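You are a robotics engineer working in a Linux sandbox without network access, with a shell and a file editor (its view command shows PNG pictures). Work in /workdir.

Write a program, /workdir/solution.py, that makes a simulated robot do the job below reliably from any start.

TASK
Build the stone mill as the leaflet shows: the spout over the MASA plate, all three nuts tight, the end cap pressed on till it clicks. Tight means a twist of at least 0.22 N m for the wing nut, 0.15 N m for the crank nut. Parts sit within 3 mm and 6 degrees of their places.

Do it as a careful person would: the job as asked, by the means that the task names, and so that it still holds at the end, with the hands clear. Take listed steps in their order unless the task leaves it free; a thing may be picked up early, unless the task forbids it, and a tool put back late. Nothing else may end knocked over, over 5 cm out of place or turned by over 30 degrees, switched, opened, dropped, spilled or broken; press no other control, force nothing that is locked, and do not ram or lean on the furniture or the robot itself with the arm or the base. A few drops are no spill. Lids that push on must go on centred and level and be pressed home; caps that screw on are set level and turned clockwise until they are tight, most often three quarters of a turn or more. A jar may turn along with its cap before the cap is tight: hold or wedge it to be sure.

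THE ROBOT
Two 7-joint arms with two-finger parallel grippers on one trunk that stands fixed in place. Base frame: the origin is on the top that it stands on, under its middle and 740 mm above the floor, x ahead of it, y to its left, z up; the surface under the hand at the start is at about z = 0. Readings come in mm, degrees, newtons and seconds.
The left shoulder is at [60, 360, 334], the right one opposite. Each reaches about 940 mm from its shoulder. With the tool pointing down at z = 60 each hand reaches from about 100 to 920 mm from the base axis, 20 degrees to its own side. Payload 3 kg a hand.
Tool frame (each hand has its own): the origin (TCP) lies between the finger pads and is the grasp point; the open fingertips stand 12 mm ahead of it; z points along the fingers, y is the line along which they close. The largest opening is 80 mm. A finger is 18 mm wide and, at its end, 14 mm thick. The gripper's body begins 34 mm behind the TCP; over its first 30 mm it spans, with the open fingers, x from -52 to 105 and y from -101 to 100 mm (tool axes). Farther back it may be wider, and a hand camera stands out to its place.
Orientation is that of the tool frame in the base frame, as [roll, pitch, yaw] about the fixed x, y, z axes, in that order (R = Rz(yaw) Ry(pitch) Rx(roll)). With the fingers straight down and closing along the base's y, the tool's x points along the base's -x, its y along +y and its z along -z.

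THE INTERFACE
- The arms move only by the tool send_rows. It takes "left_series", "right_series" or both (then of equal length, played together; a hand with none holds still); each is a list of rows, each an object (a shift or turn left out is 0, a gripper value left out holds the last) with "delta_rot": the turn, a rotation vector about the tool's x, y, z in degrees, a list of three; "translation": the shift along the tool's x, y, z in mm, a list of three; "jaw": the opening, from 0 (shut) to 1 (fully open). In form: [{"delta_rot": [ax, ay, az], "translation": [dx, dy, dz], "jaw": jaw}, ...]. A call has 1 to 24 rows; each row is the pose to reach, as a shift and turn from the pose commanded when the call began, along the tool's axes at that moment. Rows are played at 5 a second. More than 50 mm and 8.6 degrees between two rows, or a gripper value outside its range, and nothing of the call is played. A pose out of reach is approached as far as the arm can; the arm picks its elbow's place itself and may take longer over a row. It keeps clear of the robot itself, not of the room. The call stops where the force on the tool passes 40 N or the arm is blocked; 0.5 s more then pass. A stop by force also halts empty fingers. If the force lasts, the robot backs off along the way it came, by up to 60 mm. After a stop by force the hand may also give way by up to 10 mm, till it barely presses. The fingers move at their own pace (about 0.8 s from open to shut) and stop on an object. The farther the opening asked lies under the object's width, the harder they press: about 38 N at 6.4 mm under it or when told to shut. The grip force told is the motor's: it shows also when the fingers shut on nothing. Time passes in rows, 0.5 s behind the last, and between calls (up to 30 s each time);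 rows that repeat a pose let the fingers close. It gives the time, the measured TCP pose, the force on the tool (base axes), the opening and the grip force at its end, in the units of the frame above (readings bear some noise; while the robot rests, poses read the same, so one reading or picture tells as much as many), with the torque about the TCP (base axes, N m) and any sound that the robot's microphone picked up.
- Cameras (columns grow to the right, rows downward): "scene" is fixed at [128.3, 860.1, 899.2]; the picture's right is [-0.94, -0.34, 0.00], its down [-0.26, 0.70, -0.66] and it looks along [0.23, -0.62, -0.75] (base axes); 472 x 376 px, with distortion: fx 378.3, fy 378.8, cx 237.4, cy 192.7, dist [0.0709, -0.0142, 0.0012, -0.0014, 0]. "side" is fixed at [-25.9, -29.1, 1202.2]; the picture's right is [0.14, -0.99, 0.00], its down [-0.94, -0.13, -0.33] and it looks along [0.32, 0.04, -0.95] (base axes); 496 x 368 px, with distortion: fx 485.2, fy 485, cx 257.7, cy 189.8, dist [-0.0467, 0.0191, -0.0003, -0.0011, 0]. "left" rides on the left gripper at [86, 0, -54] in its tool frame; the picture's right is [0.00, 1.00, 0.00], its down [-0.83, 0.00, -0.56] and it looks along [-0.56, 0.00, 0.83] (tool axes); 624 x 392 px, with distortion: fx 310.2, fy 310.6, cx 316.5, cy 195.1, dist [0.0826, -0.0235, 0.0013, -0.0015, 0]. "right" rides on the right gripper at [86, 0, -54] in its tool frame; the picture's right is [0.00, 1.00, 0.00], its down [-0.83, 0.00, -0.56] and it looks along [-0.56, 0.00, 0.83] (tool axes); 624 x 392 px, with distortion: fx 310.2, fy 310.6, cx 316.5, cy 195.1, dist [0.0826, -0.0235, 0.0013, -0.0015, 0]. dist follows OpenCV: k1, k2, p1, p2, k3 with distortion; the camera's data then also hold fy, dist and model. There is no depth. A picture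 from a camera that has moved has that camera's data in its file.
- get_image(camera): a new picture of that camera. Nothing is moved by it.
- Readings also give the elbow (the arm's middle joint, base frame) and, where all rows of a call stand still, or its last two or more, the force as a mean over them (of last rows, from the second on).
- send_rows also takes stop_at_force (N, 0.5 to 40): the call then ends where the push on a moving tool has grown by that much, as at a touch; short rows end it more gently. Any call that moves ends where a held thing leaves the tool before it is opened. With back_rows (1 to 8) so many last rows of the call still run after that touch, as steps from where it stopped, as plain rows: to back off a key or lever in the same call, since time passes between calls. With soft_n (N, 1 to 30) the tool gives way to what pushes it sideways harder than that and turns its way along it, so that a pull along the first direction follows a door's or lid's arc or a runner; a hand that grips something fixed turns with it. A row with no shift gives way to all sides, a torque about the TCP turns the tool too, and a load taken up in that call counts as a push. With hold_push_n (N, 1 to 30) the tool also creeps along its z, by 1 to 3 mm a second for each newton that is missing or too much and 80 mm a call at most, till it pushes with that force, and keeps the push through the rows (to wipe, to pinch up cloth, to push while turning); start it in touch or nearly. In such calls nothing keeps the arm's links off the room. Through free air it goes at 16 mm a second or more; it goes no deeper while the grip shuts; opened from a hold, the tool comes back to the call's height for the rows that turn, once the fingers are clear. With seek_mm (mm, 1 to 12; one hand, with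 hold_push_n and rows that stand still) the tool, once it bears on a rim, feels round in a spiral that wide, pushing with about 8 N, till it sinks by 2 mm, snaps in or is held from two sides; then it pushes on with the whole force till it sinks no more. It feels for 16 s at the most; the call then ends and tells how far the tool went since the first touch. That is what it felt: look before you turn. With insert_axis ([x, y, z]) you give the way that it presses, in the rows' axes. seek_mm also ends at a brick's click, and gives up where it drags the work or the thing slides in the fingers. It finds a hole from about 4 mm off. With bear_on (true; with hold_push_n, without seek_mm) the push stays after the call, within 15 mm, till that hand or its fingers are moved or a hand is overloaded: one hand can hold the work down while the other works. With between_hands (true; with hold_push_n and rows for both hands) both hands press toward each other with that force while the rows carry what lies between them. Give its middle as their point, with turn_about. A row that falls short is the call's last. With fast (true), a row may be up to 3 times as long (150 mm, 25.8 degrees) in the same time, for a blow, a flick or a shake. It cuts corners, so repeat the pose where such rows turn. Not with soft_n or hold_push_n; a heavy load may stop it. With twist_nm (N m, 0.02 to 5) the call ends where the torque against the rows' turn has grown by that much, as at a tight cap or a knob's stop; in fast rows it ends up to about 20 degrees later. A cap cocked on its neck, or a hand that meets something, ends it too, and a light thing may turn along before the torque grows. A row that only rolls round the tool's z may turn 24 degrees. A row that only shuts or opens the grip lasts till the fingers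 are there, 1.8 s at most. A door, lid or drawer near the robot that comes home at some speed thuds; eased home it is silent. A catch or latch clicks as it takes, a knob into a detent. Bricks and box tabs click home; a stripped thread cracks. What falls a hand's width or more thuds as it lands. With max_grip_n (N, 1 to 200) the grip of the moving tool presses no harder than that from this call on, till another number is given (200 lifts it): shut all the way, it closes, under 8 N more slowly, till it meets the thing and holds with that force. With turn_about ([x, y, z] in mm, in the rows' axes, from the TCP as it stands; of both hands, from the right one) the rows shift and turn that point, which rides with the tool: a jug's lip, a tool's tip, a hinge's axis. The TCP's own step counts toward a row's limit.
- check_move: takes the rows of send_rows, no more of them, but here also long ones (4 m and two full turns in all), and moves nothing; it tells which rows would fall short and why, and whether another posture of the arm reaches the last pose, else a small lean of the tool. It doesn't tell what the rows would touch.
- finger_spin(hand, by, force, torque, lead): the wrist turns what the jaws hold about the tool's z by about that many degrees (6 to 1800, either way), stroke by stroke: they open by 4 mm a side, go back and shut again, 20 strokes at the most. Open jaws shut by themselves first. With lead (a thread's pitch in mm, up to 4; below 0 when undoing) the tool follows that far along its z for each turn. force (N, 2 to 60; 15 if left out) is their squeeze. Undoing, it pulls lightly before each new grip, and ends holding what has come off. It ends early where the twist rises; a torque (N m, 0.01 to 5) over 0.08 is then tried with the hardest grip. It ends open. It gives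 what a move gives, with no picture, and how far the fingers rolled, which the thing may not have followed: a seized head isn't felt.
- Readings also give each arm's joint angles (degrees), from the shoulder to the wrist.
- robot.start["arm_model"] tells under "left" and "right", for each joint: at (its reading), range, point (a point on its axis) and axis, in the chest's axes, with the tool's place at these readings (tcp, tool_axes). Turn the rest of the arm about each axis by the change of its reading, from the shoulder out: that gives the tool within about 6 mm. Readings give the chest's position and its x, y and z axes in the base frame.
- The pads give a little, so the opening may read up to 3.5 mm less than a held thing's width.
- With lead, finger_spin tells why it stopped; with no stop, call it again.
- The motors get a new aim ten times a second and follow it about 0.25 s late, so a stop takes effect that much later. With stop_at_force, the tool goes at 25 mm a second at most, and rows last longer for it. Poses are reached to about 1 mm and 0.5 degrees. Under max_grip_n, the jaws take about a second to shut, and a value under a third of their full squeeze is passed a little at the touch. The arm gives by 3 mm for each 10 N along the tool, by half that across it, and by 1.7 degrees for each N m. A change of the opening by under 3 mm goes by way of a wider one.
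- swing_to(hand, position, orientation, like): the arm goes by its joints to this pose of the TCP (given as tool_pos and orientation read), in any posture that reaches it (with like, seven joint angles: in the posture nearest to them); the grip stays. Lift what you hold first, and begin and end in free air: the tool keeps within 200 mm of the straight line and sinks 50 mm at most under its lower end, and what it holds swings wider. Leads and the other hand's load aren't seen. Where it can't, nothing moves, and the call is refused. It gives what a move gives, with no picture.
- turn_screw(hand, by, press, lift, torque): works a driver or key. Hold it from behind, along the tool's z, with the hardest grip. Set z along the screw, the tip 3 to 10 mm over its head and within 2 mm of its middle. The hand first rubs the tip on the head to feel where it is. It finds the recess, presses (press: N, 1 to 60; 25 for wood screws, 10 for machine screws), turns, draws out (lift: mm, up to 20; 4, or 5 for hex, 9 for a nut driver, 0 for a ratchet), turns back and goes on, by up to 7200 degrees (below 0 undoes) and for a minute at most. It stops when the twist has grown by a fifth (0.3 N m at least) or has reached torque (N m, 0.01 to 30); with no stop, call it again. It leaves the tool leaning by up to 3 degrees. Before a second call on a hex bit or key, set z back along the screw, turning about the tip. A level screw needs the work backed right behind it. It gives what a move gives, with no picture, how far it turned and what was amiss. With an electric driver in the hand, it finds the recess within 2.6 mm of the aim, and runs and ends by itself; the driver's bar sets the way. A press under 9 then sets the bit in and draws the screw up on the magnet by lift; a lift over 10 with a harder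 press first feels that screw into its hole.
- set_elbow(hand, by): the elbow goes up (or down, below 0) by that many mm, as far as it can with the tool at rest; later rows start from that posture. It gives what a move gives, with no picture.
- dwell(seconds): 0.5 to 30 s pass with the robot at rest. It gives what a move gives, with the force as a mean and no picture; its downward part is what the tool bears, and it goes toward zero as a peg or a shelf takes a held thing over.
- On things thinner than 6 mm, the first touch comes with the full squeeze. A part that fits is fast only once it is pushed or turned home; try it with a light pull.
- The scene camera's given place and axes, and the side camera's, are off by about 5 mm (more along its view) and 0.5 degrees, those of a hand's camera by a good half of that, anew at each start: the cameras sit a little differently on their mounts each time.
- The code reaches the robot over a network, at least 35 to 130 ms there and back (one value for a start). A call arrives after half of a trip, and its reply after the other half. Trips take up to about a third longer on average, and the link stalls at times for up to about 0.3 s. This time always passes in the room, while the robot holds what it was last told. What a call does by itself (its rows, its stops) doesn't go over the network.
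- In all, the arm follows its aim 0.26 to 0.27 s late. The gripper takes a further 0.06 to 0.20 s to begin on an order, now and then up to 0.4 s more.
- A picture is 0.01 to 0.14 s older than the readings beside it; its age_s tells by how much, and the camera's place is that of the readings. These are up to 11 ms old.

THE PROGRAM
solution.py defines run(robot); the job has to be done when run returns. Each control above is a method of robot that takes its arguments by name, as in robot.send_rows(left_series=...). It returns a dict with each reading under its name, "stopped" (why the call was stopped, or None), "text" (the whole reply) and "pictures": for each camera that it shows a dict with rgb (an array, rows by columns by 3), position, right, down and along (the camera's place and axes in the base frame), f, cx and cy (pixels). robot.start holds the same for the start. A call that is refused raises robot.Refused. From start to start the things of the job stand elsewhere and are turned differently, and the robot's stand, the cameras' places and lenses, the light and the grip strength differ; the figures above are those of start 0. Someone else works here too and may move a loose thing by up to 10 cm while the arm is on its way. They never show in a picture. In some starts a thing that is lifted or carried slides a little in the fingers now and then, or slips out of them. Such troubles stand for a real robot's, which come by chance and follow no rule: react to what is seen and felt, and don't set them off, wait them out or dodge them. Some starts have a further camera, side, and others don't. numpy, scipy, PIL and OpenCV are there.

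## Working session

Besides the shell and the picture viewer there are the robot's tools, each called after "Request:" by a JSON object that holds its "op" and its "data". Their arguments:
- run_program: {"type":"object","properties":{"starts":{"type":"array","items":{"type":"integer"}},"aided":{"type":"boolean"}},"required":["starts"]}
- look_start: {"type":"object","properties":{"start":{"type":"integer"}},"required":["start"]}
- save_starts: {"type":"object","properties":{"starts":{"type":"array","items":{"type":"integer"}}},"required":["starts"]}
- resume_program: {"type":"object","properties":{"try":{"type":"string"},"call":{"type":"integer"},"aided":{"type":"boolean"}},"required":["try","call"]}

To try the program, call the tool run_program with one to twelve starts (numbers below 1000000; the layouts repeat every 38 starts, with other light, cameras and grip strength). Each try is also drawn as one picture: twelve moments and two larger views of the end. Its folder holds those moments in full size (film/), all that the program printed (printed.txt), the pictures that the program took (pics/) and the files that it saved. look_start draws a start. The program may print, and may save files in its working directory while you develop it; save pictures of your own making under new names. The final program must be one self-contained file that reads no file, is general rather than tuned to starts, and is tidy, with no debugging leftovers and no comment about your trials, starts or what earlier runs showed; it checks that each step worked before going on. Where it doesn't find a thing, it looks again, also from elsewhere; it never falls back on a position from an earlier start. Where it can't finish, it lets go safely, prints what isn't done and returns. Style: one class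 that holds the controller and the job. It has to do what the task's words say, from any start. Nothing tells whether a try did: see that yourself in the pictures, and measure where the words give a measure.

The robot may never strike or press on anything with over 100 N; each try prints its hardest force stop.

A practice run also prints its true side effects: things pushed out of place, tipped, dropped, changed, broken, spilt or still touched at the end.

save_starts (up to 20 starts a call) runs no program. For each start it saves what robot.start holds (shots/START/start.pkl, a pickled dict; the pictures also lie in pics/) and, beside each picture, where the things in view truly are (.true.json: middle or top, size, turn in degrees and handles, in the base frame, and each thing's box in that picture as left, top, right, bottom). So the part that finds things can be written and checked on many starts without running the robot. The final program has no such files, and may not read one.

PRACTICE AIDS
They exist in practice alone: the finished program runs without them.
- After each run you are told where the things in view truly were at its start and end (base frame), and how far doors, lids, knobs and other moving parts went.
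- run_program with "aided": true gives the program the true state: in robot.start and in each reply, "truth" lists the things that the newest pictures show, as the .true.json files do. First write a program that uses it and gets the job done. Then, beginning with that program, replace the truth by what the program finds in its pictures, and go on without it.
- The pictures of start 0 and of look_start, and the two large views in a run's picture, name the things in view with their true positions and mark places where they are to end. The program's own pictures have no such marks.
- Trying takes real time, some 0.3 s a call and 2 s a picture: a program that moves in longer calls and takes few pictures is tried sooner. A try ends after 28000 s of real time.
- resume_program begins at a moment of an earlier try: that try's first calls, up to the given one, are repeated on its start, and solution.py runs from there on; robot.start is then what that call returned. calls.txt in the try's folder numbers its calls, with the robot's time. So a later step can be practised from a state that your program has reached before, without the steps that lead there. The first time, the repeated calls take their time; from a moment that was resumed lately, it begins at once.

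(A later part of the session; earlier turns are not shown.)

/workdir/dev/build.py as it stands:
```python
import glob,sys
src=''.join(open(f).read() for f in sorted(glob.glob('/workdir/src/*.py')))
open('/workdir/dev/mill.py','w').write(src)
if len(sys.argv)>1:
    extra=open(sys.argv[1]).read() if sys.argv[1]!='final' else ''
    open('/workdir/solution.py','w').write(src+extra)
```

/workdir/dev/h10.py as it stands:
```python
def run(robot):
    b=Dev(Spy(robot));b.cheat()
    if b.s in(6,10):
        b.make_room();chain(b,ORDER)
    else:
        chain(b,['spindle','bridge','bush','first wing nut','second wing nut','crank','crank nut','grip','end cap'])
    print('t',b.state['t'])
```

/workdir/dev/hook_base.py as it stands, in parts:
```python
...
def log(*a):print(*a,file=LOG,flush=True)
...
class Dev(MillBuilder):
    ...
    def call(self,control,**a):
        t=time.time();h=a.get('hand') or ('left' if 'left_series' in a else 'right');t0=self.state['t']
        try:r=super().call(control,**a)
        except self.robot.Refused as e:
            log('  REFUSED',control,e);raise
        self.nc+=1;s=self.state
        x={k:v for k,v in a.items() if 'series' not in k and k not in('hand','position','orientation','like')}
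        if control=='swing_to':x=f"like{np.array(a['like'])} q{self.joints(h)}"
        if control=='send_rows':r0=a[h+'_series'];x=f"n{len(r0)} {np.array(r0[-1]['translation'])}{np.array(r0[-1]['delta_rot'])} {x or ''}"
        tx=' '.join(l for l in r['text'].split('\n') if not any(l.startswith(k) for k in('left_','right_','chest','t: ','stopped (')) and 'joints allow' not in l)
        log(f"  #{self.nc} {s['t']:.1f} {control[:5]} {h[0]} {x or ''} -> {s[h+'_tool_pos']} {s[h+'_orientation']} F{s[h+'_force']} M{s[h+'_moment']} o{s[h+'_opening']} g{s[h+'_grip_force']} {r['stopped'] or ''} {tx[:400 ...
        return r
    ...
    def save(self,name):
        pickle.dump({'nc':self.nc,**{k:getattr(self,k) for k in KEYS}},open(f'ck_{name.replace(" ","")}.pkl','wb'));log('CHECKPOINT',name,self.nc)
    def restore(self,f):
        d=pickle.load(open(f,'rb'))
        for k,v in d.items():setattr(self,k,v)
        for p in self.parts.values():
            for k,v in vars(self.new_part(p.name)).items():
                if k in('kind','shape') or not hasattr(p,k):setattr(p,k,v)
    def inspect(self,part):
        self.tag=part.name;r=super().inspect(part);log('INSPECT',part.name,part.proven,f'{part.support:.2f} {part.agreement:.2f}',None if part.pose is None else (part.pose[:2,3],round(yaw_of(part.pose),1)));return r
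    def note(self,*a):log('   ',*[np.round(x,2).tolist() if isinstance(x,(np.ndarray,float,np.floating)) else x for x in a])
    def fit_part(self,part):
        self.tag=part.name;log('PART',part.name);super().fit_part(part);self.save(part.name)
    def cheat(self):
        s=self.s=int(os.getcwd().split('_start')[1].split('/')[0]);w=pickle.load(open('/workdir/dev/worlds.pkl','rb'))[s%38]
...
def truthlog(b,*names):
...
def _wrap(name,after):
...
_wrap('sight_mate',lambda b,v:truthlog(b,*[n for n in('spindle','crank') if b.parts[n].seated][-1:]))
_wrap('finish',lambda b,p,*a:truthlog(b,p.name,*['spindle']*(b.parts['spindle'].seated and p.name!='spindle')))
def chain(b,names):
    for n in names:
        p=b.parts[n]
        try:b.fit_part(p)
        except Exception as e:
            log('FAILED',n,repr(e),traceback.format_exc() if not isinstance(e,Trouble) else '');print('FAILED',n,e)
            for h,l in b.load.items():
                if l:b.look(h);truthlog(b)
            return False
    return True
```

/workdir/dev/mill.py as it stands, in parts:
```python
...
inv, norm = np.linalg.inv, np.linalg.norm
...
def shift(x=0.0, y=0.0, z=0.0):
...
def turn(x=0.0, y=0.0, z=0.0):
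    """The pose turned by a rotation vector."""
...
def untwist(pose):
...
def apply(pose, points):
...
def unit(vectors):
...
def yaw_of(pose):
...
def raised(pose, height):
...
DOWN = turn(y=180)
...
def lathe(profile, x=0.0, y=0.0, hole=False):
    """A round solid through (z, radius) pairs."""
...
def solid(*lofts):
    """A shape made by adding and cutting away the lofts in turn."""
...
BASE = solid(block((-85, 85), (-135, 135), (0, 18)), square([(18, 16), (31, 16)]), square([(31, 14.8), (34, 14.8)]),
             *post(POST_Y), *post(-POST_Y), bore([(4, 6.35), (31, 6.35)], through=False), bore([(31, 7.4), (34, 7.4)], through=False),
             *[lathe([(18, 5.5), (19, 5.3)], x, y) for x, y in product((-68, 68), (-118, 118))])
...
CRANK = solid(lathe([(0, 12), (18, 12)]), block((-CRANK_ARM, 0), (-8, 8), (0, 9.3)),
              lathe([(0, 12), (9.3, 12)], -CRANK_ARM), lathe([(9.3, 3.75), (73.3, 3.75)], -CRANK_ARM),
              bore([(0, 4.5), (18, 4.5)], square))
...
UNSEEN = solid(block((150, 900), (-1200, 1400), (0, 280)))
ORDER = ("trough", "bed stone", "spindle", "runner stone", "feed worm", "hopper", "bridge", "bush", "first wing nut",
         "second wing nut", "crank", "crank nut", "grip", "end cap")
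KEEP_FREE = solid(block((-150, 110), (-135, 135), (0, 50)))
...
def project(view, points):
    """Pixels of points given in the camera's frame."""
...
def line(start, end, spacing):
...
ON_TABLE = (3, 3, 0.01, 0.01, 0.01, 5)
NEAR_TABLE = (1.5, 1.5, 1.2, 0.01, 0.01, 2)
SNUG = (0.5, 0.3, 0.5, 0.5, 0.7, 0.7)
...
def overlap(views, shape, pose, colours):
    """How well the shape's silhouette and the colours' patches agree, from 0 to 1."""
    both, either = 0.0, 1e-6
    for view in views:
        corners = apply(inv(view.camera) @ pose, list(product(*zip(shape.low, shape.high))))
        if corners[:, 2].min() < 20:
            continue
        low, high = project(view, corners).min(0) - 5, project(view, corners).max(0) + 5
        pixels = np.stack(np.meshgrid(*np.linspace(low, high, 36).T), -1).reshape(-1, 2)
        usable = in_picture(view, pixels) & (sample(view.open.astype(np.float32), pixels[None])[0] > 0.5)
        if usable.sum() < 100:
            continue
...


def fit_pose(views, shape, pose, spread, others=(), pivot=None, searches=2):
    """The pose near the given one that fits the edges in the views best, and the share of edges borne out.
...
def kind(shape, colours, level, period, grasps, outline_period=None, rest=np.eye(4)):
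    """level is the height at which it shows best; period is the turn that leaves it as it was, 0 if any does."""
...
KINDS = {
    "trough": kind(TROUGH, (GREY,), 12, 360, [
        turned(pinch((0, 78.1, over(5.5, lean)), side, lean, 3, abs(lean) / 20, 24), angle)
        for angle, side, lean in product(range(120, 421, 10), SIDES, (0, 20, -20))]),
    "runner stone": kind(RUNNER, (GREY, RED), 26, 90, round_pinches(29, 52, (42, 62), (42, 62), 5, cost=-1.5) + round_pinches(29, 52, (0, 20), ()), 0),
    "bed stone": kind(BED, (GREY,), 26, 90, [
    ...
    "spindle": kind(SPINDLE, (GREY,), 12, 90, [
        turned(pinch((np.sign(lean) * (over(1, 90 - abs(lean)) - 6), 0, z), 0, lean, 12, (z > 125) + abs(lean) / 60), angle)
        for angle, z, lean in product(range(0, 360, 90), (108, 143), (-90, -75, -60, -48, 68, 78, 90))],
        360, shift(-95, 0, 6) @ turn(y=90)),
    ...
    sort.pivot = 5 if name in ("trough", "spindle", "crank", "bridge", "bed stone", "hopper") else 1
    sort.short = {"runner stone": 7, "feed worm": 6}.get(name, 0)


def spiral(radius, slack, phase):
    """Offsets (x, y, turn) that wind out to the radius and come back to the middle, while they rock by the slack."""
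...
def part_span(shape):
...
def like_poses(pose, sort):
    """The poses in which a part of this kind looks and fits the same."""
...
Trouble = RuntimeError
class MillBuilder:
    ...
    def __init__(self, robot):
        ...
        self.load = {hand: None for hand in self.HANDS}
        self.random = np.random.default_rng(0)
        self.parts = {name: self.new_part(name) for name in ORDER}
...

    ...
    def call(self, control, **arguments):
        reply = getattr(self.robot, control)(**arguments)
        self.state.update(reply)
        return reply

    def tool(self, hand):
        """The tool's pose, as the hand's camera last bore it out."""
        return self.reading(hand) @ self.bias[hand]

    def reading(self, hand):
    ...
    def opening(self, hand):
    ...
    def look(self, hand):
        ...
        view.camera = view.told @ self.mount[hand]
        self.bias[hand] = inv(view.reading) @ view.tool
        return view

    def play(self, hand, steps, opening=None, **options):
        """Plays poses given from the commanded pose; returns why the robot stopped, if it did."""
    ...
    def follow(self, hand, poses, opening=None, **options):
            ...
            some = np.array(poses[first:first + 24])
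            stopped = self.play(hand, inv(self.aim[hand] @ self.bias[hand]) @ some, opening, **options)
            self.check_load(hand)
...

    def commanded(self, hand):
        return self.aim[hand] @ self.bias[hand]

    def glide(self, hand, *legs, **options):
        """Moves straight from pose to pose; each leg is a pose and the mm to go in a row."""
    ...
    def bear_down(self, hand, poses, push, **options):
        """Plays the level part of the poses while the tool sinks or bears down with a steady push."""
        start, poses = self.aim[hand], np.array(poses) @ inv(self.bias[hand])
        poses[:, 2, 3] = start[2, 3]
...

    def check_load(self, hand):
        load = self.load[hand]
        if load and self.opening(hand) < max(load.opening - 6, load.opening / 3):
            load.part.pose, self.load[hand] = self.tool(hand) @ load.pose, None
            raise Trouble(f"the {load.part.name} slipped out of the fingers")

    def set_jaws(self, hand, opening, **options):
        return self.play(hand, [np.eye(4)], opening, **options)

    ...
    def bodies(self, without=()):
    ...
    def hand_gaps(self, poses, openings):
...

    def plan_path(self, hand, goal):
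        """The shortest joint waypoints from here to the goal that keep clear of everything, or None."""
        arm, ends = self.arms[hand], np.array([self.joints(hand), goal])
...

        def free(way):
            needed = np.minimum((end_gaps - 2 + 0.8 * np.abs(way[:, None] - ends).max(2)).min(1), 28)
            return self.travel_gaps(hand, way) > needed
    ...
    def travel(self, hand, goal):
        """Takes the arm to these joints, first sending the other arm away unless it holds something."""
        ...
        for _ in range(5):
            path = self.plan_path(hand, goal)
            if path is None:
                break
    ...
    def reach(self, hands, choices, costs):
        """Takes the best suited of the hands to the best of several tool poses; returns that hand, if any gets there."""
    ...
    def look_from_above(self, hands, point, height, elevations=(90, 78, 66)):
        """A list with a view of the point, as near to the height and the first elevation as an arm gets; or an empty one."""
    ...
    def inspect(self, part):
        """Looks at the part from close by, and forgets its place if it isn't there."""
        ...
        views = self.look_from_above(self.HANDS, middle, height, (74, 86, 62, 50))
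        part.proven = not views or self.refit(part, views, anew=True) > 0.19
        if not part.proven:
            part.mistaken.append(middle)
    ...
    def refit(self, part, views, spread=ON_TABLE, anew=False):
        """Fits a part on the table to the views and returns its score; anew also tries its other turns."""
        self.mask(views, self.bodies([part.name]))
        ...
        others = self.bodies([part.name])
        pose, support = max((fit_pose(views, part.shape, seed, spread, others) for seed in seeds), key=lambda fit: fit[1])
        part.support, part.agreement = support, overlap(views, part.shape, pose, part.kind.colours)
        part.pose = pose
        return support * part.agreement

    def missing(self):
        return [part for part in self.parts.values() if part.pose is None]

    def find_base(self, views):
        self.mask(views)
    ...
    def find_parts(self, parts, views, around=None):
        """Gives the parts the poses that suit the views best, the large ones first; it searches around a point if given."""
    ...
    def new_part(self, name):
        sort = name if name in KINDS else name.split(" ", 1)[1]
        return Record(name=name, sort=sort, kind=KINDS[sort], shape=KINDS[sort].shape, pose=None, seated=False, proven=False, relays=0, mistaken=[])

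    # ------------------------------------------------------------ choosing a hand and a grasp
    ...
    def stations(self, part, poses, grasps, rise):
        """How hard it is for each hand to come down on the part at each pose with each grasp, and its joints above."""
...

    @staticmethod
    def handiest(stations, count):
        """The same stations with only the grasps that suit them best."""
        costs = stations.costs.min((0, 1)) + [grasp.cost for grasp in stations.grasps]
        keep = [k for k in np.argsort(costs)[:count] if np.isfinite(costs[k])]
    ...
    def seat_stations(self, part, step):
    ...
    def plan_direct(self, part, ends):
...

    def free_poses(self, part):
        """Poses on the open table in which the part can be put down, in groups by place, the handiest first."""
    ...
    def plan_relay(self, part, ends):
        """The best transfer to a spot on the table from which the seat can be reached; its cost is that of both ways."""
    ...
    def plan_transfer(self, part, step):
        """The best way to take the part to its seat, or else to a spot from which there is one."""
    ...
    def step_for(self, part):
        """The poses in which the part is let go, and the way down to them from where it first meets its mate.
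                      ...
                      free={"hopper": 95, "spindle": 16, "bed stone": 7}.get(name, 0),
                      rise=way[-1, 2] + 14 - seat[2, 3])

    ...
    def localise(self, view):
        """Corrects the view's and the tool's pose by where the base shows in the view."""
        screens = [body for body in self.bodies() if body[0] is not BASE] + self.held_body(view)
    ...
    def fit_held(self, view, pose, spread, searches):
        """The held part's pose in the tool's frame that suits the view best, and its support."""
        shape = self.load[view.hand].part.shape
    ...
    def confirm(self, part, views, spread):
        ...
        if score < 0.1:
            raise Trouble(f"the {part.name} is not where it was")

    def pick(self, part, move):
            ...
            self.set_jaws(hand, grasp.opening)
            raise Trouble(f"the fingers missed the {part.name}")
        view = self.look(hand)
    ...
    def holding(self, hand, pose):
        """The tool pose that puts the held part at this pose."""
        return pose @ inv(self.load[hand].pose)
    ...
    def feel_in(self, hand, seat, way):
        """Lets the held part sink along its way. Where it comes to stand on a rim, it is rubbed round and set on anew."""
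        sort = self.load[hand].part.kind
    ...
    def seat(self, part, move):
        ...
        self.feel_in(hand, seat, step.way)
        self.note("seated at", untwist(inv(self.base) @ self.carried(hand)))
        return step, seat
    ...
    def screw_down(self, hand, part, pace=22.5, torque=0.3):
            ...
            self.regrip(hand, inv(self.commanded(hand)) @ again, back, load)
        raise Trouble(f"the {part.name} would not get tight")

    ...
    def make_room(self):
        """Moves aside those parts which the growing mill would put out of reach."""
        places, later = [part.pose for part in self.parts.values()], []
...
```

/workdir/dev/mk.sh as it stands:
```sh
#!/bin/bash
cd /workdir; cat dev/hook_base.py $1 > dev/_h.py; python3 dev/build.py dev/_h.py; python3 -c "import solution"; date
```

```bash
cd /workdir; python3 - <<'E'
import re
def sub(f,a,b,n=1):
    s=open(f).read();assert a in s,(f,a);open(f,'w').write(s.replace(a,b) if n==0 else s.replace(a,b,n))
m='src/m_motion.py'
sub(m,'return self.reading(hand) @ self.bias[hand]','return self.bias[hand] @ self.reading(hand)')
sub(m,'self.bias[hand] = inv(view.reading) @ view.tool','self.bias[hand] = view.tool @ inv(view.reading)')
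sub(m,'inv(self.aim[hand] @ self.bias[hand]) @ some','inv(self.commanded(hand)) @ some')
sub(m,'return self.aim[hand] @ self.bias[hand]','return self.bias[hand] @ self.aim[hand]')
sub(m,'np.array(poses) @ inv(self.bias[hand])','inv(self.bias[hand]) @ np.array(poses)')
sub(m,'''        self.state.update(reply)
''','''        self.state.update(reply)
        self.sounds += [line for line in reply["text"].splitlines() if line.startswith("heard")]
''')
sub(m,'''        self.random = np.random''','''        self.sounds = []
        self.random = np.random''')
sub(m,'''        load = self.load[hand]
        if load and self.opening(hand) < max(load.opening - 6, load.opening / 3):
            load.part.pose, self.load[hand] = self.tool(hand) @ load.pose, None
            raise Trouble(f"the {load.part.name} slipped out of the fingers")
''','''        load = self.load[hand]
        if load:
            load.part.trail = load.part.trail[-1:] + [apply(self.carried(hand), load.part.shape.middle)]
            if self.opening(hand) < max(load.opening - 6, load.opening / 3):
                load.part.pose, self.load[hand] = None, None
                raise Trouble(f"the {load.part.name} slipped out of the fingers")
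''')
sub(m,'''    def plan_path(self, hand, goal):
        """The shortest joint waypoints from here to the goal that keep clear of everything, or None."""''','''    def plan_path(self, hand, goal, margin=28):
        """The shortest joint waypoints from here to the goal that keep clear of everything, or None."""''')
sub(m,'.max(2)).min(1), 28)','.max(2)).min(1), margin)')
sub(m,'''            path = self.plan_path(hand, goal)
''','''            path = self.plan_path(hand, goal) or self.plan_path(hand, goal, 16)
''')
e='src/e_find.py'
sub(e,'''        if corners[:, 2].min() < 20:
            continue
        low, high = project(view, corners).min(0) - 5, project(view, corners).max(0) + 5
''','''        spots = np.clip(project(view, corners), 0, view.rgb.shape[1::-1])
        low, high = spots.min(0) - 5, spots.max(0) + 5
''')
k='src/f_kinds.py'
sub(k,'lean, 12, (z > 125) + abs(lean) / 60)','lean, 12, (z - 95) / 12 + abs(lean) / 60)')
sub(k,'(108, 143)','(97, 108)')
p='src/p_steps.py'
sub(p,'''        short = {"runner stone": 7, "feed worm": 6}.get(name, 0)
''','''        short = part.kind.short
''')
sub(p,'rise=way[-1, 2] + 14 - seat[2, 3])','rise=(170 if name == "trough" else way[-1, 2] + 16) - seat[2, 3])')
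n='src/n_see.py'
sub(n,'relays=0, mistaken=[])','relays=0,\n                      mistaken=[], trail=[])')
sub(n,'''    def missing(self):''','''    def search(self, part):
        """Looks for a part that isn't where it was: first where it was last seen or held, then all over the table."""
        places = part.trail + [self.base[:3, 3] + (x, y, 0) for y in (0, 230, 460, -230, -460) for x in (-170, 130)]
        part.pose, part.mistaken, views = None, [], []
        for place in np.array(places) * (1, 1, 0):
            self.fixtures["unseen"] = (solid(lathe([(0, 200), (85, 200)])), shift(*place))
            try:
                views += self.look_from_above(self.HANDS, place, 330)
            finally:
                del self.fixtures["unseen"]
            for _ in range(2):
                self.find_parts([part], views, place)
                if part.pose is not None:
                    views += self.inspect(part)
                if part.pose is not None:
                    return
        raise Trouble(f"the {part.name} is nowhere to be seen")

    def missing(self):''')
o='src/o_plan.py'
sub(o,'''    @staticmethod
    def pick_rise(part):
        return max(60.0, apply(part.pose, part.kind.balls[:, :3])[:, 2].max() + 15)
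''','''    def pick_rise(self, part):
        if part.on_mill:
            return max(self.step_for(part).way[-1, 2] + 16 - part.pose[2, 3], 30)
        return max(60.0, apply(part.pose, part.kind.balls[:, :3])[:, 2].max() + 15)
''')
sub(o,'''    def free_poses(self, part):''','''    def plan_carry(self, hand, poses, rise):
        """The best transfer of the held part, just as it sits in the fingers, to one of the poses."""
        load, side = self.load[hand], self.HANDS.index(hand)
        grasp = Record(**{**vars(load.grasp), "pose": inv(load.pose)})
        spots = self.stations(load.part, poses, [grasp], rise)
        joints = spots.joints[side, :, 0]
        costs = spots.costs[side, :, 0] + np.abs(joints - self.joints(hand))[:, [2, 4]].sum(1) / 150
        return Record(hand=hand, grasp=grasp, pose=poses[costs.argmin()], place_joints=joints[costs.argmin()], cost=costs.min())

    def free_poses(self, part):''')
sub(n,'pose=None, seated=False,','pose=None, seated=False, on_mill=False,')
E
cat > src/q_work.py <<'E'

    # ------------------------------------------------------------ taking and putting

    def note(self, *what):
        pass

    def held_body(self, view):
        load = self.load[view.hand]
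        return [(load.part.shape, view.tool @ load.pose)] if load else []

    def localise(self, view):
        """Corrects the view's and the tool's pose by where the base shows in the view."""
        screens = [body for body in self.bodies() if body[0] is not BASE] + self.held_body(view)
        base, support = fit_pose([view], BASE, self.base, (1.2, 1.2, 1, 0.12, 0.12, 0.12), screens, shift(*view.tool[:3, 3]), 1)
        self.note("drift", untwist(inv(self.base) @ base), support)
        if support > 0.25:
            view.camera, view.tool = self.base @ inv(base) @ view.camera, self.base @ inv(base) @ view.tool
            self.bias[view.hand] = view.tool @ inv(view.reading)
        return view

    def fit_held(self, view, pose, spread, searches):
        """The held part's pose in the tool's frame that suits the view best, and its support."""
        shape = self.load[view.hand].part.shape
        fitted, support = fit_pose([view], shape, view.tool @ pose, spread, self.bodies(), view.tool, searches)
        return inv(view.tool) @ fitted, support

    def check_hold(self, view):
        """Follows the held part where it has slid or swung in the fingers."""
        load = self.load[view.hand]
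        pivot = load.part.kind.pivot
        seen, support = self.fit_held(view, load.seen, SNUG, 1)
        first = support
        for angles, gain in (((0,), 1.15), ((-9, 9, -18, 18, -27, 27, -36, 36), 1.4)):
            if support < (1.0 if len(angles) == 1 else 0.62) * load.support:
                fits = [self.fit_held(view, turn(y=angle) @ load.seen, (3, 0.5, 3, pivot / 3, max(pivot, abs(angle) / 4), pivot / 2.5), 2)
                        for angle in angles]
                best = max(fits, key=lambda fit: fit[1])
                if best[1] > gain * support + 0.02:
                    seen, support = best
        self.note("slid", untwist(seen @ inv(load.seen)), first, support, load.support)
        load.pose, load.seen = seen @ inv(load.seen) @ load.pose, seen
        if support < 0.3 * load.support:
            raise Trouble(f"the {load.part.name} does not sit in the fingers as it did")
        return view

    def confirm(self, part, views, spread, least=0.1):
        """Fits the part's pose to the views; the last of them has to bear it out."""
        before, part.trail = part.pose, [apply(part.pose, part.shape.middle)]
        self.refit(part, views, spread)
        score = self.score(part, views[-1:])
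        self.note("confirm", untwist(inv(before) @ part.pose), score)
        if score < least:
            part.pose = None
            raise Trouble(f"the {part.name} is not where it was")

    def take_hold(self, part, move):
        hand, grasp = move.hand, move.grasp
        self.set_jaws(hand, grasp.opening)
        self.travel(hand, move.pick_joints)
        rise, views = self.pick_rise(part), [self.look(hand)]
        self.confirm(part, views, ON_TABLE)
        goal = part.pose @ grasp.pose
        self.glide(hand, (raised(goal, rise), 5), (raised(goal, 7), 5), stop_at_force=6)
        self.confirm(part, views + [self.look(hand)], NEAR_TABLE, 0.06)
        self.glide(hand, (part.pose @ grasp.pose, 2), stop_at_force=5)
        self.set_jaws(hand, 0)
        if abs(self.opening(hand) - grasp.width) > 2.5 + grasp.width / 15:
            self.set_jaws(hand, grasp.opening)
            raise Trouble(f"the fingers missed the {part.name}")

    def pick(self, part, move):
        hand, rise = move.hand, self.pick_rise(part)
        self.take_hold(part, move)
        view = self.look(hand)
        self.refit(part, [view])
        load = Record(part=part, pose=inv(view.tool) @ part.pose, grasp=move.grasp, opening=self.opening(hand))
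        self.load[hand], part.on_mill = load, False
        load.seen, load.support = self.fit_held(view, load.pose, SNUG, 0)
        self.note("grasp", untwist(load.pose @ move.grasp.pose), load.support, self.opening(hand))
        self.glide(hand, (raised(self.commanded(hand), rise), 12))
        load.weight = -self.state[hand + "_force"][2]

    def holding(self, hand, pose):
        """The tool pose that puts the held part at this pose."""
        return pose @ inv(self.load[hand].pose)

    def carried(self, hand):
        return self.tool(hand) @ self.load[hand].pose

    def carry(self, move, poses, rise):
        """Takes the held part to above its place, or to another of the poses if it has slid; returns the place and a view."""
        hand, load = move.hand, self.load[move.hand]
        for _ in range(4):
            self.travel(hand, move.place_joints)
            view = self.check_hold(self.look(hand))
            if norm(untwist(load.pose @ move.grasp.pose)) < 6:
                return move.pose, view
            move = self.plan_carry(hand, poses, rise)
            if np.isinf(move.cost):
                break
        raise Trouble(f"the {load.part.name} has slid too far in the fingers")

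    def release(self, hand, opening, rise):
        self.load[hand] = None
        self.set_jaws(hand, opening)
        self.glide(hand, (raised(self.tool(hand), 15), 5), (raised(self.tool(hand), rise), 15))

    def put_down(self, part, move):
        hand = move.hand
        pose = self.carry(move, like_poses(move.pose, part.kind), 40)[0]
        self.glide(hand, *[(self.holding(hand, raised(pose, height)), pace) for height, pace in ((7, 5), (-4, 1))], stop_at_force=3)
        part.pose = pose
        part.relays += 1
        self.release(hand, move.grasp.opening, self.pick_rise(part))
        self.confirm(part, [self.look(hand)], ON_TABLE)

    # ------------------------------------------------------------ seating a part

    def sight_mate(self, view):
        """Fits the lean and the turn of the spindle, or of the crank once that is on."""
        mate = self.parts["crank" if self.parts["crank"].seated else "spindle"]
        if mate.seated:
            lean = 0.05 if self.parts["bush"].seated else 0.5
            upright = shift(*self.base[:2, 3], mate.pose[2, 3]) @ turn(z=yaw_of(mate.pose))
            screens = self.bodies([mate.name]) + self.held_body(view)
            mate.pose, support = fit_pose([view], mate.shape, upright, (0.3, 0.3, 0.1, lean, lean, 6), screens)
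            self.note("mate", untwist(inv(self.base) @ mate.pose), support)

    def feel_in(self, hand, seat, way):
        """Lets the held part sink along its way. Where it comes to stand on a rim, it is rubbed round and set on anew."""
        load = self.load[hand]
        sort, near = load.part.kind, min(5, (way[-1, 2] - seat[2, 3]) / 2.2)
        loose = self.parts["spindle"].seated and not self.parts["bush"].seated and sort is not KINDS["bridge"]

        def tool_at(height, offset):
            x, y = (np.interp(height, way[:, 2], way[:, k]) + offset[k] for k in (0, 1))
            return self.holding(hand, shift(x, y, height) @ turn(z=offset[2]) @ shift(*-seat[:3, 3]) @ seat)

        middle, stalls, height = np.zeros(3), 0, self.carried(hand)[2, 3]
        for _ in range(60):
            rows = int(np.clip((height - seat[2, 3]) / (0.4 * sort.push) + (0 if sort.short else 3), 4, 12 if sort.push < 4 else 20))
            offsets = np.zeros((rows, 3))
            if stalls and (stalls % 3 != 0 if loose else stalls % 4 == 0):
                offsets = np.tile(self.random.normal(size=3) * (1, 1, sort.slack) * min(0.4 + 0.12 * stalls, 2), (7, 1))
                self.glide(hand, (raised(self.commanded(hand), 3.5), 4), (tool_at(height + 3, middle + offsets[0]), 4))
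            elif stalls:
                offsets = spiral(min(0.8 + 0.7 * stalls, 3.5), sort.slack * min(stalls / 2, 2), self.random.uniform(0, 7))
            self.bear_down(hand, [tool_at(height, middle + offset) for offset in offsets], sort.push)
            force = np.array(self.state[hand + "_force"]) + (0, 0, load.weight)
            sunk, height = height - self.carried(hand)[2, 3], self.carried(hand)[2, 3]
            self.note("felt", stalls, height - seat[2, 3], middle + offsets[-1], force)
            stalled = sunk < 0.25 * sort.push * len(offsets) and (sunk < 1.8 or force[2] > sort.push / 2)
            if height < seat[2, 3] + (near if stalled else 1):
                return
            if sunk > 1.8:
                middle, stalls = middle + offsets[-1], 0
            stalls += stalled
            if norm(force[:2]) > 2.5:
                middle[:2] += force[:2] / 6 + 0.4 * unit(force[:2])
            if stalled and stalls % 3 == 0:
                self.check_hold(self.localise(self.look(hand)))
                height = self.carried(hand)[2, 3]
            if stalls > 14:
                break
        raise Trouble(f"the {load.part.name} would not go down")

    def seat(self, part, move):
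        """Takes the held part to its seat; returns the pose that it is to have there."""
        hand, step = move.hand, self.step_for(part)
        seat, view = self.carry(move, step.poses, step.rise)
        for height, options in ((10, {}), (3, dict(stop_at_force=8))):
            self.sight_mate(self.localise(view or self.check_hold(self.look(hand))))
            step, view = self.step_for(part), None
            seat = min(step.poses, key=lambda pose: norm(untwist(inv(seat) @ pose)))
            self.glide(hand, (self.holding(hand, shift(*step.way[-1] + (0, 0, height) - seat[:3, 3]) @ seat), 10), **options)
        if step.free:
            self.glide(hand, (raised(self.commanded(hand), -step.free), 5), stop_at_force=5)
        self.feel_in(hand, seat, step.way)
        self.note("seated at", untwist(inv(self.base) @ self.carried(hand)))
        return seat @ shift(z=-step.short)

    def check_seat(self, part, hand):
        """Looks whether the part lies where it belongs; if it doesn't, notes where it is."""
        view, seat, others = self.localise(self.look(hand)), part.pose, self.bodies([part.name])
        fits = [fit_pose([view], part.shape, seat, (1.2, 1.2, 1.2, 1, 1, 3), others)]
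        if fits[0][1] < 0.45:
            fits += [fit_pose([view], part.shape, raised(seat, height), (2, 2, 3, 2, 2, 6), others) for height in range(0, 140, 8)]
        pose, support = max(fits, key=lambda fit: fit[1] * (1.3 if fit is fits[0] else 1))
        miss = untwist(inv(seat) @ pose)
        self.note("lies at", untwist(inv(self.base) @ pose), miss, support)
        part.pose, part.trail = (pose if support > 0.22 else None), [seat[:3, 3]]
        if part.pose is None or norm(miss[:3]) > 3 or norm(miss[3:5]) > 4:
            part.seated, part.on_mill = False, part.pose is not None
            raise Trouble(f"the {part.name} is not in its seat")

    # ------------------------------------------------------------ nuts and the cap

    def free_turn(self, hand):
        """How far the tool can roll back and ahead about its own axis."""
        arm, angles = self.arms[hand], np.arange(-180, 181, 4.0)
        room = self.hand_gaps(np.array([self.tool(hand) @ turn(z=angle) for angle in angles]), 60) > 4
        low, high = np.sort((arm.limits[:, 6] - self.joints(hand)[6]) * np.sign(arm.axes[6] @ arm.tool[:3, 2]))
        blocked = angles[~room]
        return min(-low - 10, *(-blocked[blocked < 0] - 4), 180), min(high - 10, *(blocked[blocked > 0] - 4), 180)

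    def roll(self, hand, angle, pace, torque):
        """Rolls the tool clockwise while it bears down; tells if the twist stopped it, and how far it got."""
        count, before = int(np.ceil(angle / pace)), self.tool(hand)
        stopped = self.bear_down(hand, [self.commanded(hand) @ turn(z=angle * k / count) for k in range(1, count + 1)], 3, twist_nm=torque)
        return stopped, (yaw_of(before) - yaw_of(self.tool(hand)) + 20) % 360 - 20, self.tool(hand)[2, 3] - before[2, 3]

    def regrip(self, hand, part, height, back):
        """Lets go of the nut, rolls back and grips it again, with the tool that high over its foot."""
        over_nut = shift(*part.pose[:3, 3] + (0, 0, height)) @ turn(z=yaw_of(self.commanded(hand) @ DOWN)) @ DOWN
        centred, count = inv(self.commanded(hand)) @ over_nut, int(np.ceil(back / 23.5))
        steps = [np.eye(4), centred] + [centred @ turn(z=-back * k / count) for k in range(1, count + 1)]
        self.play(hand, steps + steps[-1:], [part_span(part.shape) + 12] * len(steps) + [0])

    def screw_down(self, hand, part, grasp):
        """Turns the nut down, stroke by stroke, until it is tight."""
        turned, ladder = 0, [0.08, 0.15, 0.3]
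        for _ in range(30):
            snug, ahead = len(ladder) < 3, self.free_turn(hand)[1]
            if ahead > 15:
                stopped, angle, rise = self.roll(hand, min(ahead, 72) if snug else ahead, 3 if snug else 22.5, ladder[0])
                force = np.array(self.state[hand + "_force"]) * (1, 1, 0)
                part.pose, turned = shift(*force / 20 + (0, 0, rise)) @ part.pose @ turn(z=-angle), turned + angle
                self.note("stroke", ahead, turned, part.pose[:3, 3] - self.base[:3, 3], self.state[hand + "_moment"], self.state[hand + "_force"], self.opening(hand), stopped)
                if stopped:
                    ladder.pop(0)
                if not ladder:
                    return
            self.follow_turns(hand, part)
            self.regrip(hand, part, grasp.pose[2, 3], 180 if part.kind.period else self.free_turn(hand)[0])
        raise Trouble(f"the {part.name} would not get tight")

    def follow_turns(self, hand, part):
        """Finds how far the crank has turned along with its nut."""
        crank = self.parts["crank"]
        if part.sort == "crank nut":
            view = self.localise(self.look(hand))
            fits = [fit_pose([view], CRANK, crank.pose @ turn(z=angle), (0.3, 0.3, 0.1, 0.05, 0.05, 7), self.bodies(["crank"]), searches=1)
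                    for angle in range(0, -200, -12)]
            pose, support = max(fits, key=lambda fit: fit[1])
            self.note("crank", yaw_of(crank.pose), yaw_of(pose), support, fits[0][1])
            crank.pose = pose

    def press_home(self, hand):
        for force in (12, 25):
            if not self.sounds:
                self.glide(hand, (raised(self.tool(hand), -4 - force / 3), 1), stop_at_force=force)
        self.note("sounds", self.sounds)

    # ------------------------------------------------------------ the job

    def fit_part(self, part):
        """Takes the part one stage further; tells if it is fitted."""
        step = self.step_for(part)
        move = self.plan_transfer(part, step)
        hand = move.hand
        self.note("plan", part.name, move.hand, move.final, move.cost, untwist(move.grasp.pose @ DOWN))
        self.pick(part, move)
        if not move.final:
            self.put_down(part, move)
            return False
        self.sounds = []
        part.pose = self.seat(part, move)
        if part.sort == "end cap":
            self.press_home(hand)
            part.pose = raised(part.pose, -1)
        if part.sort in ("wing nut", "crank nut"):
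            part.pose, part.seated, self.load[hand] = self.carried(hand), True, None
            self.screw_down(hand, part, move.grasp)
        part.seated = True
        self.release(hand, max(move.grasp.opening, 48 * (part.sort == "wing nut")), step.rise)
        self.check_seat(part, hand)
        return True

    def withdraw(self, hand):
        """Lifts the hand straight up, clear of the mill if it is over it."""
        tool, load = self.tool(hand), self.load[hand]
        middle = self.carried(hand) if load else tool
        height = 225 if norm(middle[:2, 3] - self.base[:2, 3]) < 150 else 70
        if not load and self.opening(hand) > 1 and self.state[hand + "_grip_force"] > 3:
            self.set_jaws(hand, self.opening(hand) + 30)
        if middle[2, 3] < height:
            self.glide(hand, (raised(tool, height - middle[2, 3]), 5), stop_at_force=20)

    def set_aside(self, hand):
        part = self.load[hand].part
        for poses in self.free_poses(part):
            move = self.plan_carry(hand, np.concatenate([like_poses(pose, part.kind) for pose in poses]), 40)
            if move.cost < 10:
                return self.put_down(part, move)
        raise Trouble(f"there is no place to put the {part.name} down")

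    def persist(self, part, work):
        """Repeats a piece of work until it tells that it is done, and picks up the thread after any trouble."""
        trouble = None
        for _ in range(9):
            try:
                for hand in self.HANDS if trouble else ():
                    self.withdraw(hand)
                    if self.load[hand]:
                        self.set_aside(hand)
                trouble = None
                if part.pose is None:
                    self.search(part)
                if work(part):
                    return
            except (Trouble, self.robot.Refused) as error:
                self.note("TROUBLE", error)
                trouble = error
        raise Trouble(str(trouble or f"the {part.name} could not be brought to its seat"))

    def hold_cost(self, part):
        starts = self.stations(part, [part.pose], part.kind.grasps, self.pick_rise(part))
        return (starts.costs + [grasp.cost for grasp in starts.grasps]).min()

    def make_room(self):
        """Moves aside those parts which the growing mill would put out of reach."""
        places, later = [part.pose for part in self.parts.values()], []
        for part in self.parts.values():
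            step = self.step_for(part)
            if norm(apply(part.pose, part.shape.middle)[:2] - self.base[:2, 3]) < 300 and part.sort != "trough":
                ends = self.seat_stations(part, step)
                cost = self.plan_direct(part, ends).cost - ends.costs.min() if part.sort == "spindle" else self.hold_cost(part)
                later.append((part, ends, cost))
            part.pose, part.seated = raised(step.poses[0], -step.short), True
        for part, place in zip(self.parts.values(), places):
            part.pose, part.seated = place, False
        for part, ends, cost in later:
            self.note("room", part.name, cost, self.hold_cost(part))
            if cost > max(self.hold_cost(part) + 2, 5):
                self.persist(part, lambda _: self.move_aside(part, ends))

    def move_aside(self, part, ends):
        move = self.plan_relay(part, ends)
        if np.isfinite(move.cost):
            self.pick(part, move)
            self.put_down(part, move)
        return True
E
python3 - <<'E'
def sub(f,a,b,n=1):
    s=open(f).read();assert a in s,(f,a);open(f,'w').write(s.replace(a,b,n))
n='/workdir/src/n_see.py'
sub(n,'''        part.support, part.agreement = support, overlap(views, part.shape, pose, part.kind.colours)
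        part.pose = pose
        return support * part.agreement
''','''        part.pose = pose

    def score(self, part, views):
        """How well the edges and the colours in the views bear out the part's pose, from 0 to 1."""
        support = fit_pose(views, part.shape, part.pose, SNUG, self.bodies([part.name]), searches=0)[1]
        return support * overlap(views, part.shape, part.pose, part.kind.colours)
''')
sub(n,'pose, support = max((fit_pose(views, part.shape, seed, spread, others) for seed in seeds), key=lambda fit: fit[1])\n        part.pose = pose','part.pose = max((fit_pose(views, part.shape, seed, spread, others) for seed in seeds), key=lambda fit: fit[1])[0]')
sub(n,'"""Fits a part on the table to the views and returns its score; anew','"""Fits a part on the table to the views; anew')
sub(n,'''        part.proven = not views or self.refit(part, views, anew=True) > 0.19
''','''        if views:
            self.refit(part, views, anew=True)
        part.proven = not views or self.score(part, views) > 0.19
''')
h='/workdir/dev/hook_base.py'
sub(h,"f'{part.support:.2f} {part.agreement:.2f}',","None if part.pose is None or not r else round(self.score(part,r),2),")
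sub(h,'''    def fit_part(self,part):
        self.tag=part.name;log('PART',part.name);super().fit_part(part);self.save(part.name)
''','''    def persist(self,part,work):
        self.tag=part.name;log('PART',part.name);super().persist(part,work);self.save(part.name+('' if part.seated else '_aside'))
''')
sub(h,"_wrap('finish',lambda","_wrap('check_seat',lambda")
sub(h,"try:b.fit_part(p)","try:b.persist(p,b.fit_part)")
sub(h,"pickle.dump({'nc':self.nc,","pickle.dump({'nc':self.nc,'st':{k:v for k,v in self.state.items() if k not in('pictures','truth')},")
sub(h,'''        for k,v in d.items():setattr(self,k,v)''','''        for k,v in d.items():setattr(self,k,v)
        self.bias={h:np.eye(4) for h in self.HANDS}''')
sub(h,'''def chain(b,names):''','''_wrap('follow_turns',lambda b,h,p:p.sort=='crank nut' and truthlog(b,'crank','crank nut'))
def chain(b,names):''')
sub(h,'''    def note(self,*a):log(''','''    def note(self,*a):
        if a[0]=='TROUBLE':print(f"{self.state['t']:.0f}s",a[1]);self.ntr=getattr(self,'ntr',0)+1;self.save(f'trouble{self.ntr}')
        log(''')
E
dev/mk.sh dev/h10.py; python3 -m pyflakes dev/mill.py 2>&1 | head
```

```text
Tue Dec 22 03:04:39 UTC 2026
python3.13: No module named pyflakes
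```

```bash
cd /workdir; python3 - <<'E'
def sub(f,a,b,n=1):
    s=open(f).read();assert a in s,(f,a);open(f,'w').write(s.replace(a,b,n))
sub('src/q_work.py','''            self.screw_down(hand, part, move.grasp)
''','''            self.screw_down(hand, part, move.grasp)
            part.pose[2, 3] = 152 if part.sort == "wing nut" else 184
''')
E
sed -i 's/if b.s in(6,10)/if b.s in(6,10,25)/' dev/h10.py; dev/mk.sh dev/h10.py
cat > dev/undef.py <<'E'
import ast,builtins,sys,symtable
src=open('/workdir/solution.py').read();top=symtable.symtable(src,'s','exec');G={s.get_name() for s in top.get_symbols() if s.is_assigned() or s.is_imported() or s.is_namespace()}|set(dir(builtins))
used=set()
def walk(t):
    for s in t.get_symbols():
        if s.is_global() and s.is_referenced():
            used.add(s.get_name())
            if s.get_name() not in G:print('undefined',s.get_name(),'in',t.get_name())
    for c in t.get_children():walk(c)
walk(top);tree=ast.parse(src)
attrs={n.attr for n in ast.walk(tree) if isinstance(n,ast.Attribute) and isinstance(n.value,ast.Name) and n.value.id in('self','b') and isinstance(n.ctx,ast.Load)}
defs={n.name for n in ast.walk(tree) if isinstance(n,ast.FunctionDef)}|{n.attr for n in ast.walk(tree) if isinstance(n,ast.Attribute) and isinstance(n.ctx,ast.Store)}
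print('unknown attrs',attrs-defs-{'HANDS','nc','tag','sort'})
if len(sys.argv)>1:
    allattr={n.attr for n in ast.walk(tree) if isinstance(n,ast.Attribute)}
    print('unused',[n for n in G-set(dir(builtins))-used if n!='run'],[n.name for c in tree.body if isinstance(c,ast.ClassDef) for n in c.body if isinstance(n,ast.FunctionDef) and n.name not in allattr])
E
python3 dev/undef.py
```

```text
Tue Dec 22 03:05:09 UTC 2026
unknown attrs {'shape'}
```

```bash
cd /workdir; grep -n "self.shape\|b\.shape" solution.py | head
```

```text
404:    height, width = view.rgb.shape[:2]
410:    size = np.array(view.rgb.shape[1::-1])
683:    mask = np.zeros(view.rgb.shape[:2], np.uint8)
743:        spots = np.clip(project(view, corners), 0, view.rgb.shape[1::-1])
1451:                    if norm((spot - b.shape.middle)[:2] / (b.shape.high - b.shape.low)[:2]) < 0.5 and b.sort != "spindle":
```

Request:
{"op": "run_program", "data": {"starts": [6,10,20,25], "aided": true}}

```text
start 6: the program ran to its end; ended at 1510 s after 699 calls; force stops 0; side effects: none; picture: runs/019_start6/film.png
truly, at the start (base frame, mm): masa trough middle [302.0, 272.0, 12.0], turned 162.0 degrees; bed stone middle [491.0, 386.0, 15.0], turned -87.0 degrees; mill spindle middle [189.0, 46.0, 6.0], turned 92.0 degrees; runner stone middle [435.0, -247.0, 22.0], turned -90.0 degrees; feed worm middle [634.0, -176.0, 25.0], turned -170.0 degrees; corn hopper middle [250.0, -209.0, 27.0], turned -95.0 degrees; mill bridge middle [524.0, -356.0, 6.0], turned 0.0 degrees; bearing bush middle [363.0, -406.0, 11.0], turned -145.0 degrees; mill crank middle [100.0, -101.0, 37.0], turned -83.0 degrees; crank grip middle [538.0, 493.0, 28.0], turned -51.0 degrees; wing nut middle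 [108.0, 154.0, 11.0], turned 97.0 degrees; wing nut middle [261.0, 493.0, 11.0], turned 159.0 degrees; crank nut middle [554.0, -435.0, 8.0], turned -136.0 degrees; end cap middle [231.0, 131.0, 8.0], turned -79.0 degrees; stone mill leaflet middle [550.0, 79.0, 133.0], turned -95.0 degrees; narrow divider middle [365.0, -476.0, 48.0], turned 0.0 degrees
truly, at the end (base frame, mm): masa trough middle [321.0, 29.0, 30.0], turned -90.0 degrees; bed stone middle [336.0, 29.0, 37.0], turned -180.0 degrees; mill spindle middle [335.0, 30.0, 99.0], turned 10.0 degrees; runner stone middle [335.0, 30.0, 74.0], turned -81.0 degrees; feed worm middle [335.0, 30.0, 91.0], turned -81.0 degrees; corn hopper middle [336.0, 30.0, 107.0], turned -77.0 degrees; mill bridge middle [336.0, 29.0, 146.0], turned 90.0 degrees; bearing bush middle [335.0, 30.0, 151.0], turned 14.0 degrees; mill crank middle [100.0, -101.0, 37.0], turned -83.0 degrees; crank grip middle [538.0, 493.0, 28.0], turned -51.0 degrees; wing nut middle [335.0, 142.0, 165.0], turned 4.0 degrees; wing nut middle [261.0, 493.0, 11.0], turned 159.0 degrees; crank nut middle [554.0, -435.0, 8.0], turned -136.0 degrees; end cap middle [231.0, 131.0, 8.0], turned -79.0 degrees; narrow divider middle [365.0, -476.0, 48.0], turned 0.0 degrees; wide divider middle [365.0, -524.0, 48.0], turned 0.0 degrees
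truly, parts that move: pink mailer right lid wing turns from 90 (shut) to 0 (open) degrees: 0 at the start, 0 to 0 on the way, 0 at the end
73s the spindle is not where it was
365s there is no free way for the right arm
380s there is no free way for the right arm
397s there is no free way for the right arm
894s the first wing nut would not get tight
915s the first wing nut is not where it was
996s the first wing nut is nowhere to be seen
1077s the first wing nut is nowhere to be seen
1164s the first wing nut is nowhere to be seen
1250s the first wing nut is nowhere to be seen
1338s the first wing nut is nowhere to be seen
1424s the first wing nut is nowhere to be seen
1510s the first wing nut is nowhere to be seen
FAILED first wing nut the first wing nut is nowhere to be seen
t 1510.0

start 10: the program ran to its end; ended at 201 s after 97 calls; force stops 0; side effects: none; picture: runs/019_start10/film.png
truly, at the start (base frame, mm): masa trough middle [328.0, 176.0, 12.0], turned -68.0 degrees; bed stone middle [621.0, 220.0, 15.0], turned 88.0 degrees; mill spindle middle [262.0, -119.0, 6.0], turned 89.0 degrees; runner stone middle [421.0, -334.0, 22.0], turned -66.0 degrees; feed worm middle [509.0, -63.0, 25.0], turned 145.0 degrees; corn hopper middle [390.0, -500.0, 27.0], turned -154.0 degrees; mill bridge middle [649.0, -576.0, 6.0], turned 108.0 degrees; bearing bush middle [82.0, -121.0, 11.0], turned -75.0 degrees; mill crank middle [158.0, -491.0, 37.0], turned 162.0 degrees; crank grip middle [384.0, 32.0, 28.0], turned -64.0 degrees; wing nut middle [221.0, -222.0, 11.0], turned 82.0 degrees; wing nut middle [141.0, -82.0, 11.0], turned 98.0 degrees; crank nut middle [545.0, -497.0, 8.0], turned 4.0 degrees; end cap middle [86.0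, 71.0, 8.0], turned -8.0 degrees; stone mill leaflet middle [643.0, -158.0, 133.0], turned -90.0 degrees; narrow divider middle [415.0, -626.0, 48.0], turned 0.0 degrees
truly, at the end (base frame, mm): masa trough middle [371.0, -120.0, 30.0], turned -90.0 degrees; bed stone middle [385.0, -120.0, 37.0], turned 0.0 degrees; mill spindle middle [271.0, -211.0, 6.0], turned 46.0 degrees; runner stone middle [421.0, -334.0, 22.0], turned -66.0 degrees; feed worm middle [509.0, -63.0, 25.0], turned 145.0 degrees; corn hopper middle [390.0, -500.0, 27.0], turned -154.0 degrees; mill bridge middle [649.0, -576.0, 6.0], turned 108.0 degrees; bearing bush middle [82.0, -121.0, 11.0], turned -75.0 degrees; mill crank middle [158.0, -491.0, 37.0], turned 162.0 degrees; crank grip middle [384.0, 32.0, 28.0], turned -64.0 degrees; wing nut middle [221.0, -222.0, 11.0], turned 82.0 degrees; wing nut middle [141.0, -82.0, 11.0], turned 98.0 degrees; crank nut middle [545.0, -497.0, 8.0], turned 4.0 degrees; end cap middle [86.0, 71.0, 8.0], turned -8.0 degrees; stone mill leaflet middle [643.0, -158.0, 133.0], turned -90.0 degrees; steaming rack middle [355.0, -805.0, 29.0], turned -90.0 degrees
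64s the spindle is not where it was
171s no hand can take hold of the spindle
180s no hand can take hold of the spindle
183s no hand can take hold of the spindle
185s no hand can take hold of the spindle
188s no hand can take hold of the spindle
191s no hand can take hold of the spindle
195s no hand can take hold of the spindle
197s no hand can take hold of the spindle
201s no hand can take hold of the spindle
FAILED spindle no hand can take hold of the spindle
t 201.1

start 20: the program ran to its end; ended at 449 s after 203 calls; force stops 0; side effects: sm bridge is still touched; picture: runs/019_start20/film.png
truly, at the start (base frame, mm): masa trough middle [276.0, 457.0, 12.0], turned -81.0 degrees; bed stone middle [631.0, 548.0, 15.0], turned -96.0 degrees; mill spindle middle [213.0, 73.0, 6.0], turned 60.0 degrees; runner stone middle [610.0, -152.0, 22.0], turned -174.0 degrees; feed worm middle [501.0, -58.0, 25.0], turned -98.0 degrees; corn hopper middle [215.0, -276.0, 27.0], turned -57.0 degrees; mill bridge middle [558.0, -281.0, 6.0], turned -2.0 degrees; bearing bush middle [291.0, -146.0, 11.0], turned 172.0 degrees; mill crank middle [334.0, -84.0, 37.0], turned 175.0 degrees; crank grip middle [536.0, 468.0, 28.0], turned 108.0 degrees; wing nut middle [480.0, 335.0, 11.0], turned 178.0 degrees; wing nut middle [499.0, 399.0, 11.0], turned -125.0 degrees; crank nut middle [501.0, -159.0, 8.0], turned -14.0 degrees; end cap middle [449.0, 297.0, 8.0], turned -70.0 degrees; stone mill leaflet middle [643.0, 167.0, 133.0], turned -92.0 degrees; narrow divider middle [415.0, -376.0, 48.0], turned 0.0 degrees
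truly, at the end (base frame, mm): masa trough middle [276.0, 457.0, 12.0], turned -81.0 degrees; bed stone middle [631.0, 548.0, 15.0], turned -96.0 degrees; mill spindle middle [385.0, 130.0, 99.0], turned -170.0 degrees; runner stone middle [610.0, -152.0, 22.0], turned -174.0 degrees; feed worm middle [501.0, -58.0, 25.0], turned -98.0 degrees; corn hopper middle [215.0, -276.0, 27.0], turned -57.0 degrees; mill bridge middle [386.0, 129.0, 146.0], turned -90.0 degrees; bearing bush middle [386.0, 130.0, 151.0], turned 165.0 degrees; mill crank middle [334.0, -84.0, 37.0], turned 175.0 degrees; crank grip middle [536.0, 468.0, 28.0], turned 108.0 degrees; wing nut middle [385.0, 242.0, 163.0], turned -123.0 degrees; wing nut middle [499.0, 399.0, 11.0], turned -125.0 degrees; crank nut middle [501.0, -159.0, 8.0], turned -14.0 degrees; end cap middle [449.0, 297.0, 8.0], turned -70.0 degrees; stone mill leaflet middle [643.0, 167.0, 133.0], turned -92.0 degrees
443s the first wing nut would not get tight
444s the left arm fell short of its aim
444s the left arm fell short of its aim
445s the left arm fell short of its aim
446s the left arm fell short of its aim
447s the left arm fell short of its aim
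448s the left arm fell short of its aim
448s the left arm fell short of its aim
449s the left arm fell short of its aim
FAILED first wing nut the left arm fell short of its aim
t 449.3

start 25: the program ran to its end; ended at 837 s after 404 calls; force stops 0; side effects: none; picture: runs/019_start25/film.png
truly, at the start (base frame, mm): masa trough middle [301.0, 337.0, 12.0], turned -96.0 degrees; bed stone middle [577.0, 333.0, 15.0], turned -21.0 degrees; mill spindle middle [211.0, 33.0, 6.0], turned 92.0 degrees; runner stone middle [447.0, -293.0, 22.0], turned -110.0 degrees; feed worm middle [206.0, -374.0, 25.0], turned 75.0 degrees; corn hopper middle [287.0, -222.0, 27.0], turned -105.0 degrees; mill bridge middle [597.0, -353.0, 6.0], turned 98.0 degrees; bearing bush middle [152.0, 74.0, 11.0], turned -81.0 degrees; mill crank middle [144.0, -254.0, 37.0], turned -71.0 degrees; crank grip middle [426.0, 214.0, 28.0], turned -75.0 degrees; wing nut middle [157.0, 159.0, 11.0], turned -122.0 degrees; wing nut middle [491.0, 464.0, 11.0], turned 131.0 degrees; crank nut middle [168.0, -148.0, 8.0], turned -169.0 degrees; end cap middle [303.0, 219.0, 8.0], turned -101.0 degrees; stone mill leaflet middle [589.0, 16.0, 133.0], turned -89.0 degrees; narrow divider middle [365.0, -476.0, 48.0], turned 0.0 degrees
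truly, at the end (base frame, mm): masa trough middle [320.0, 31.0, 30.0], turned -90.0 degrees; bed stone middle [334.0, 30.0, 37.0], turned 0.0 degrees; mill spindle middle [335.0, 30.0, 99.0], turned 169.0 degrees; runner stone middle [335.0, 30.0, 74.0], turned -101.0 degrees; feed worm middle [335.0, 30.0, 91.0], turned 79.0 degrees; corn hopper middle [335.0, 29.0, 107.0], turned -75.0 degrees; mill bridge middle [336.0, 30.0, 146.0], turned 90.0 degrees; bearing bush middle [336.0, 30.0, 151.0], turned -152.0 degrees; mill crank middle [144.0, -254.0, 37.0], turned -71.0 degrees; crank grip middle [426.0, 214.0, 28.0], turned -75.0 degrees; wing nut middle [335.0, 142.0, 165.0], turned -106.0 degrees; wing nut middle [491.0, 464.0, 11.0], turned 131.0 degrees; crank nut middle [168.0, -148.0, 8.0], turned -169.0 degrees; end cap middle [303.0, 219.0, 8.0], turned -101.0 degrees; stone mill leaflet middle [589.0, 16.0, 133.0], turned -89.0 degrees
truly, parts that move: pink mailer right inner wall turns from 90 (shut) to 0 (open) degrees: -0 at the start, -0 to -0 on the way, -0 at the end
207s the spindle is not where it was
824s the first wing nut would not get tight
828s no hand can take hold of the first wing nut
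830s no hand can take hold of the first wing nut
831s no hand can take hold of the first wing nut
832s no hand can take hold of the first wing nut
834s no hand can take hold of the first wing nut
836s no hand can take hold of the first wing nut
837s no hand can take hold of the first wing nut
FAILED first wing nut no hand can take hold of the first wing nut
t 837.2
```

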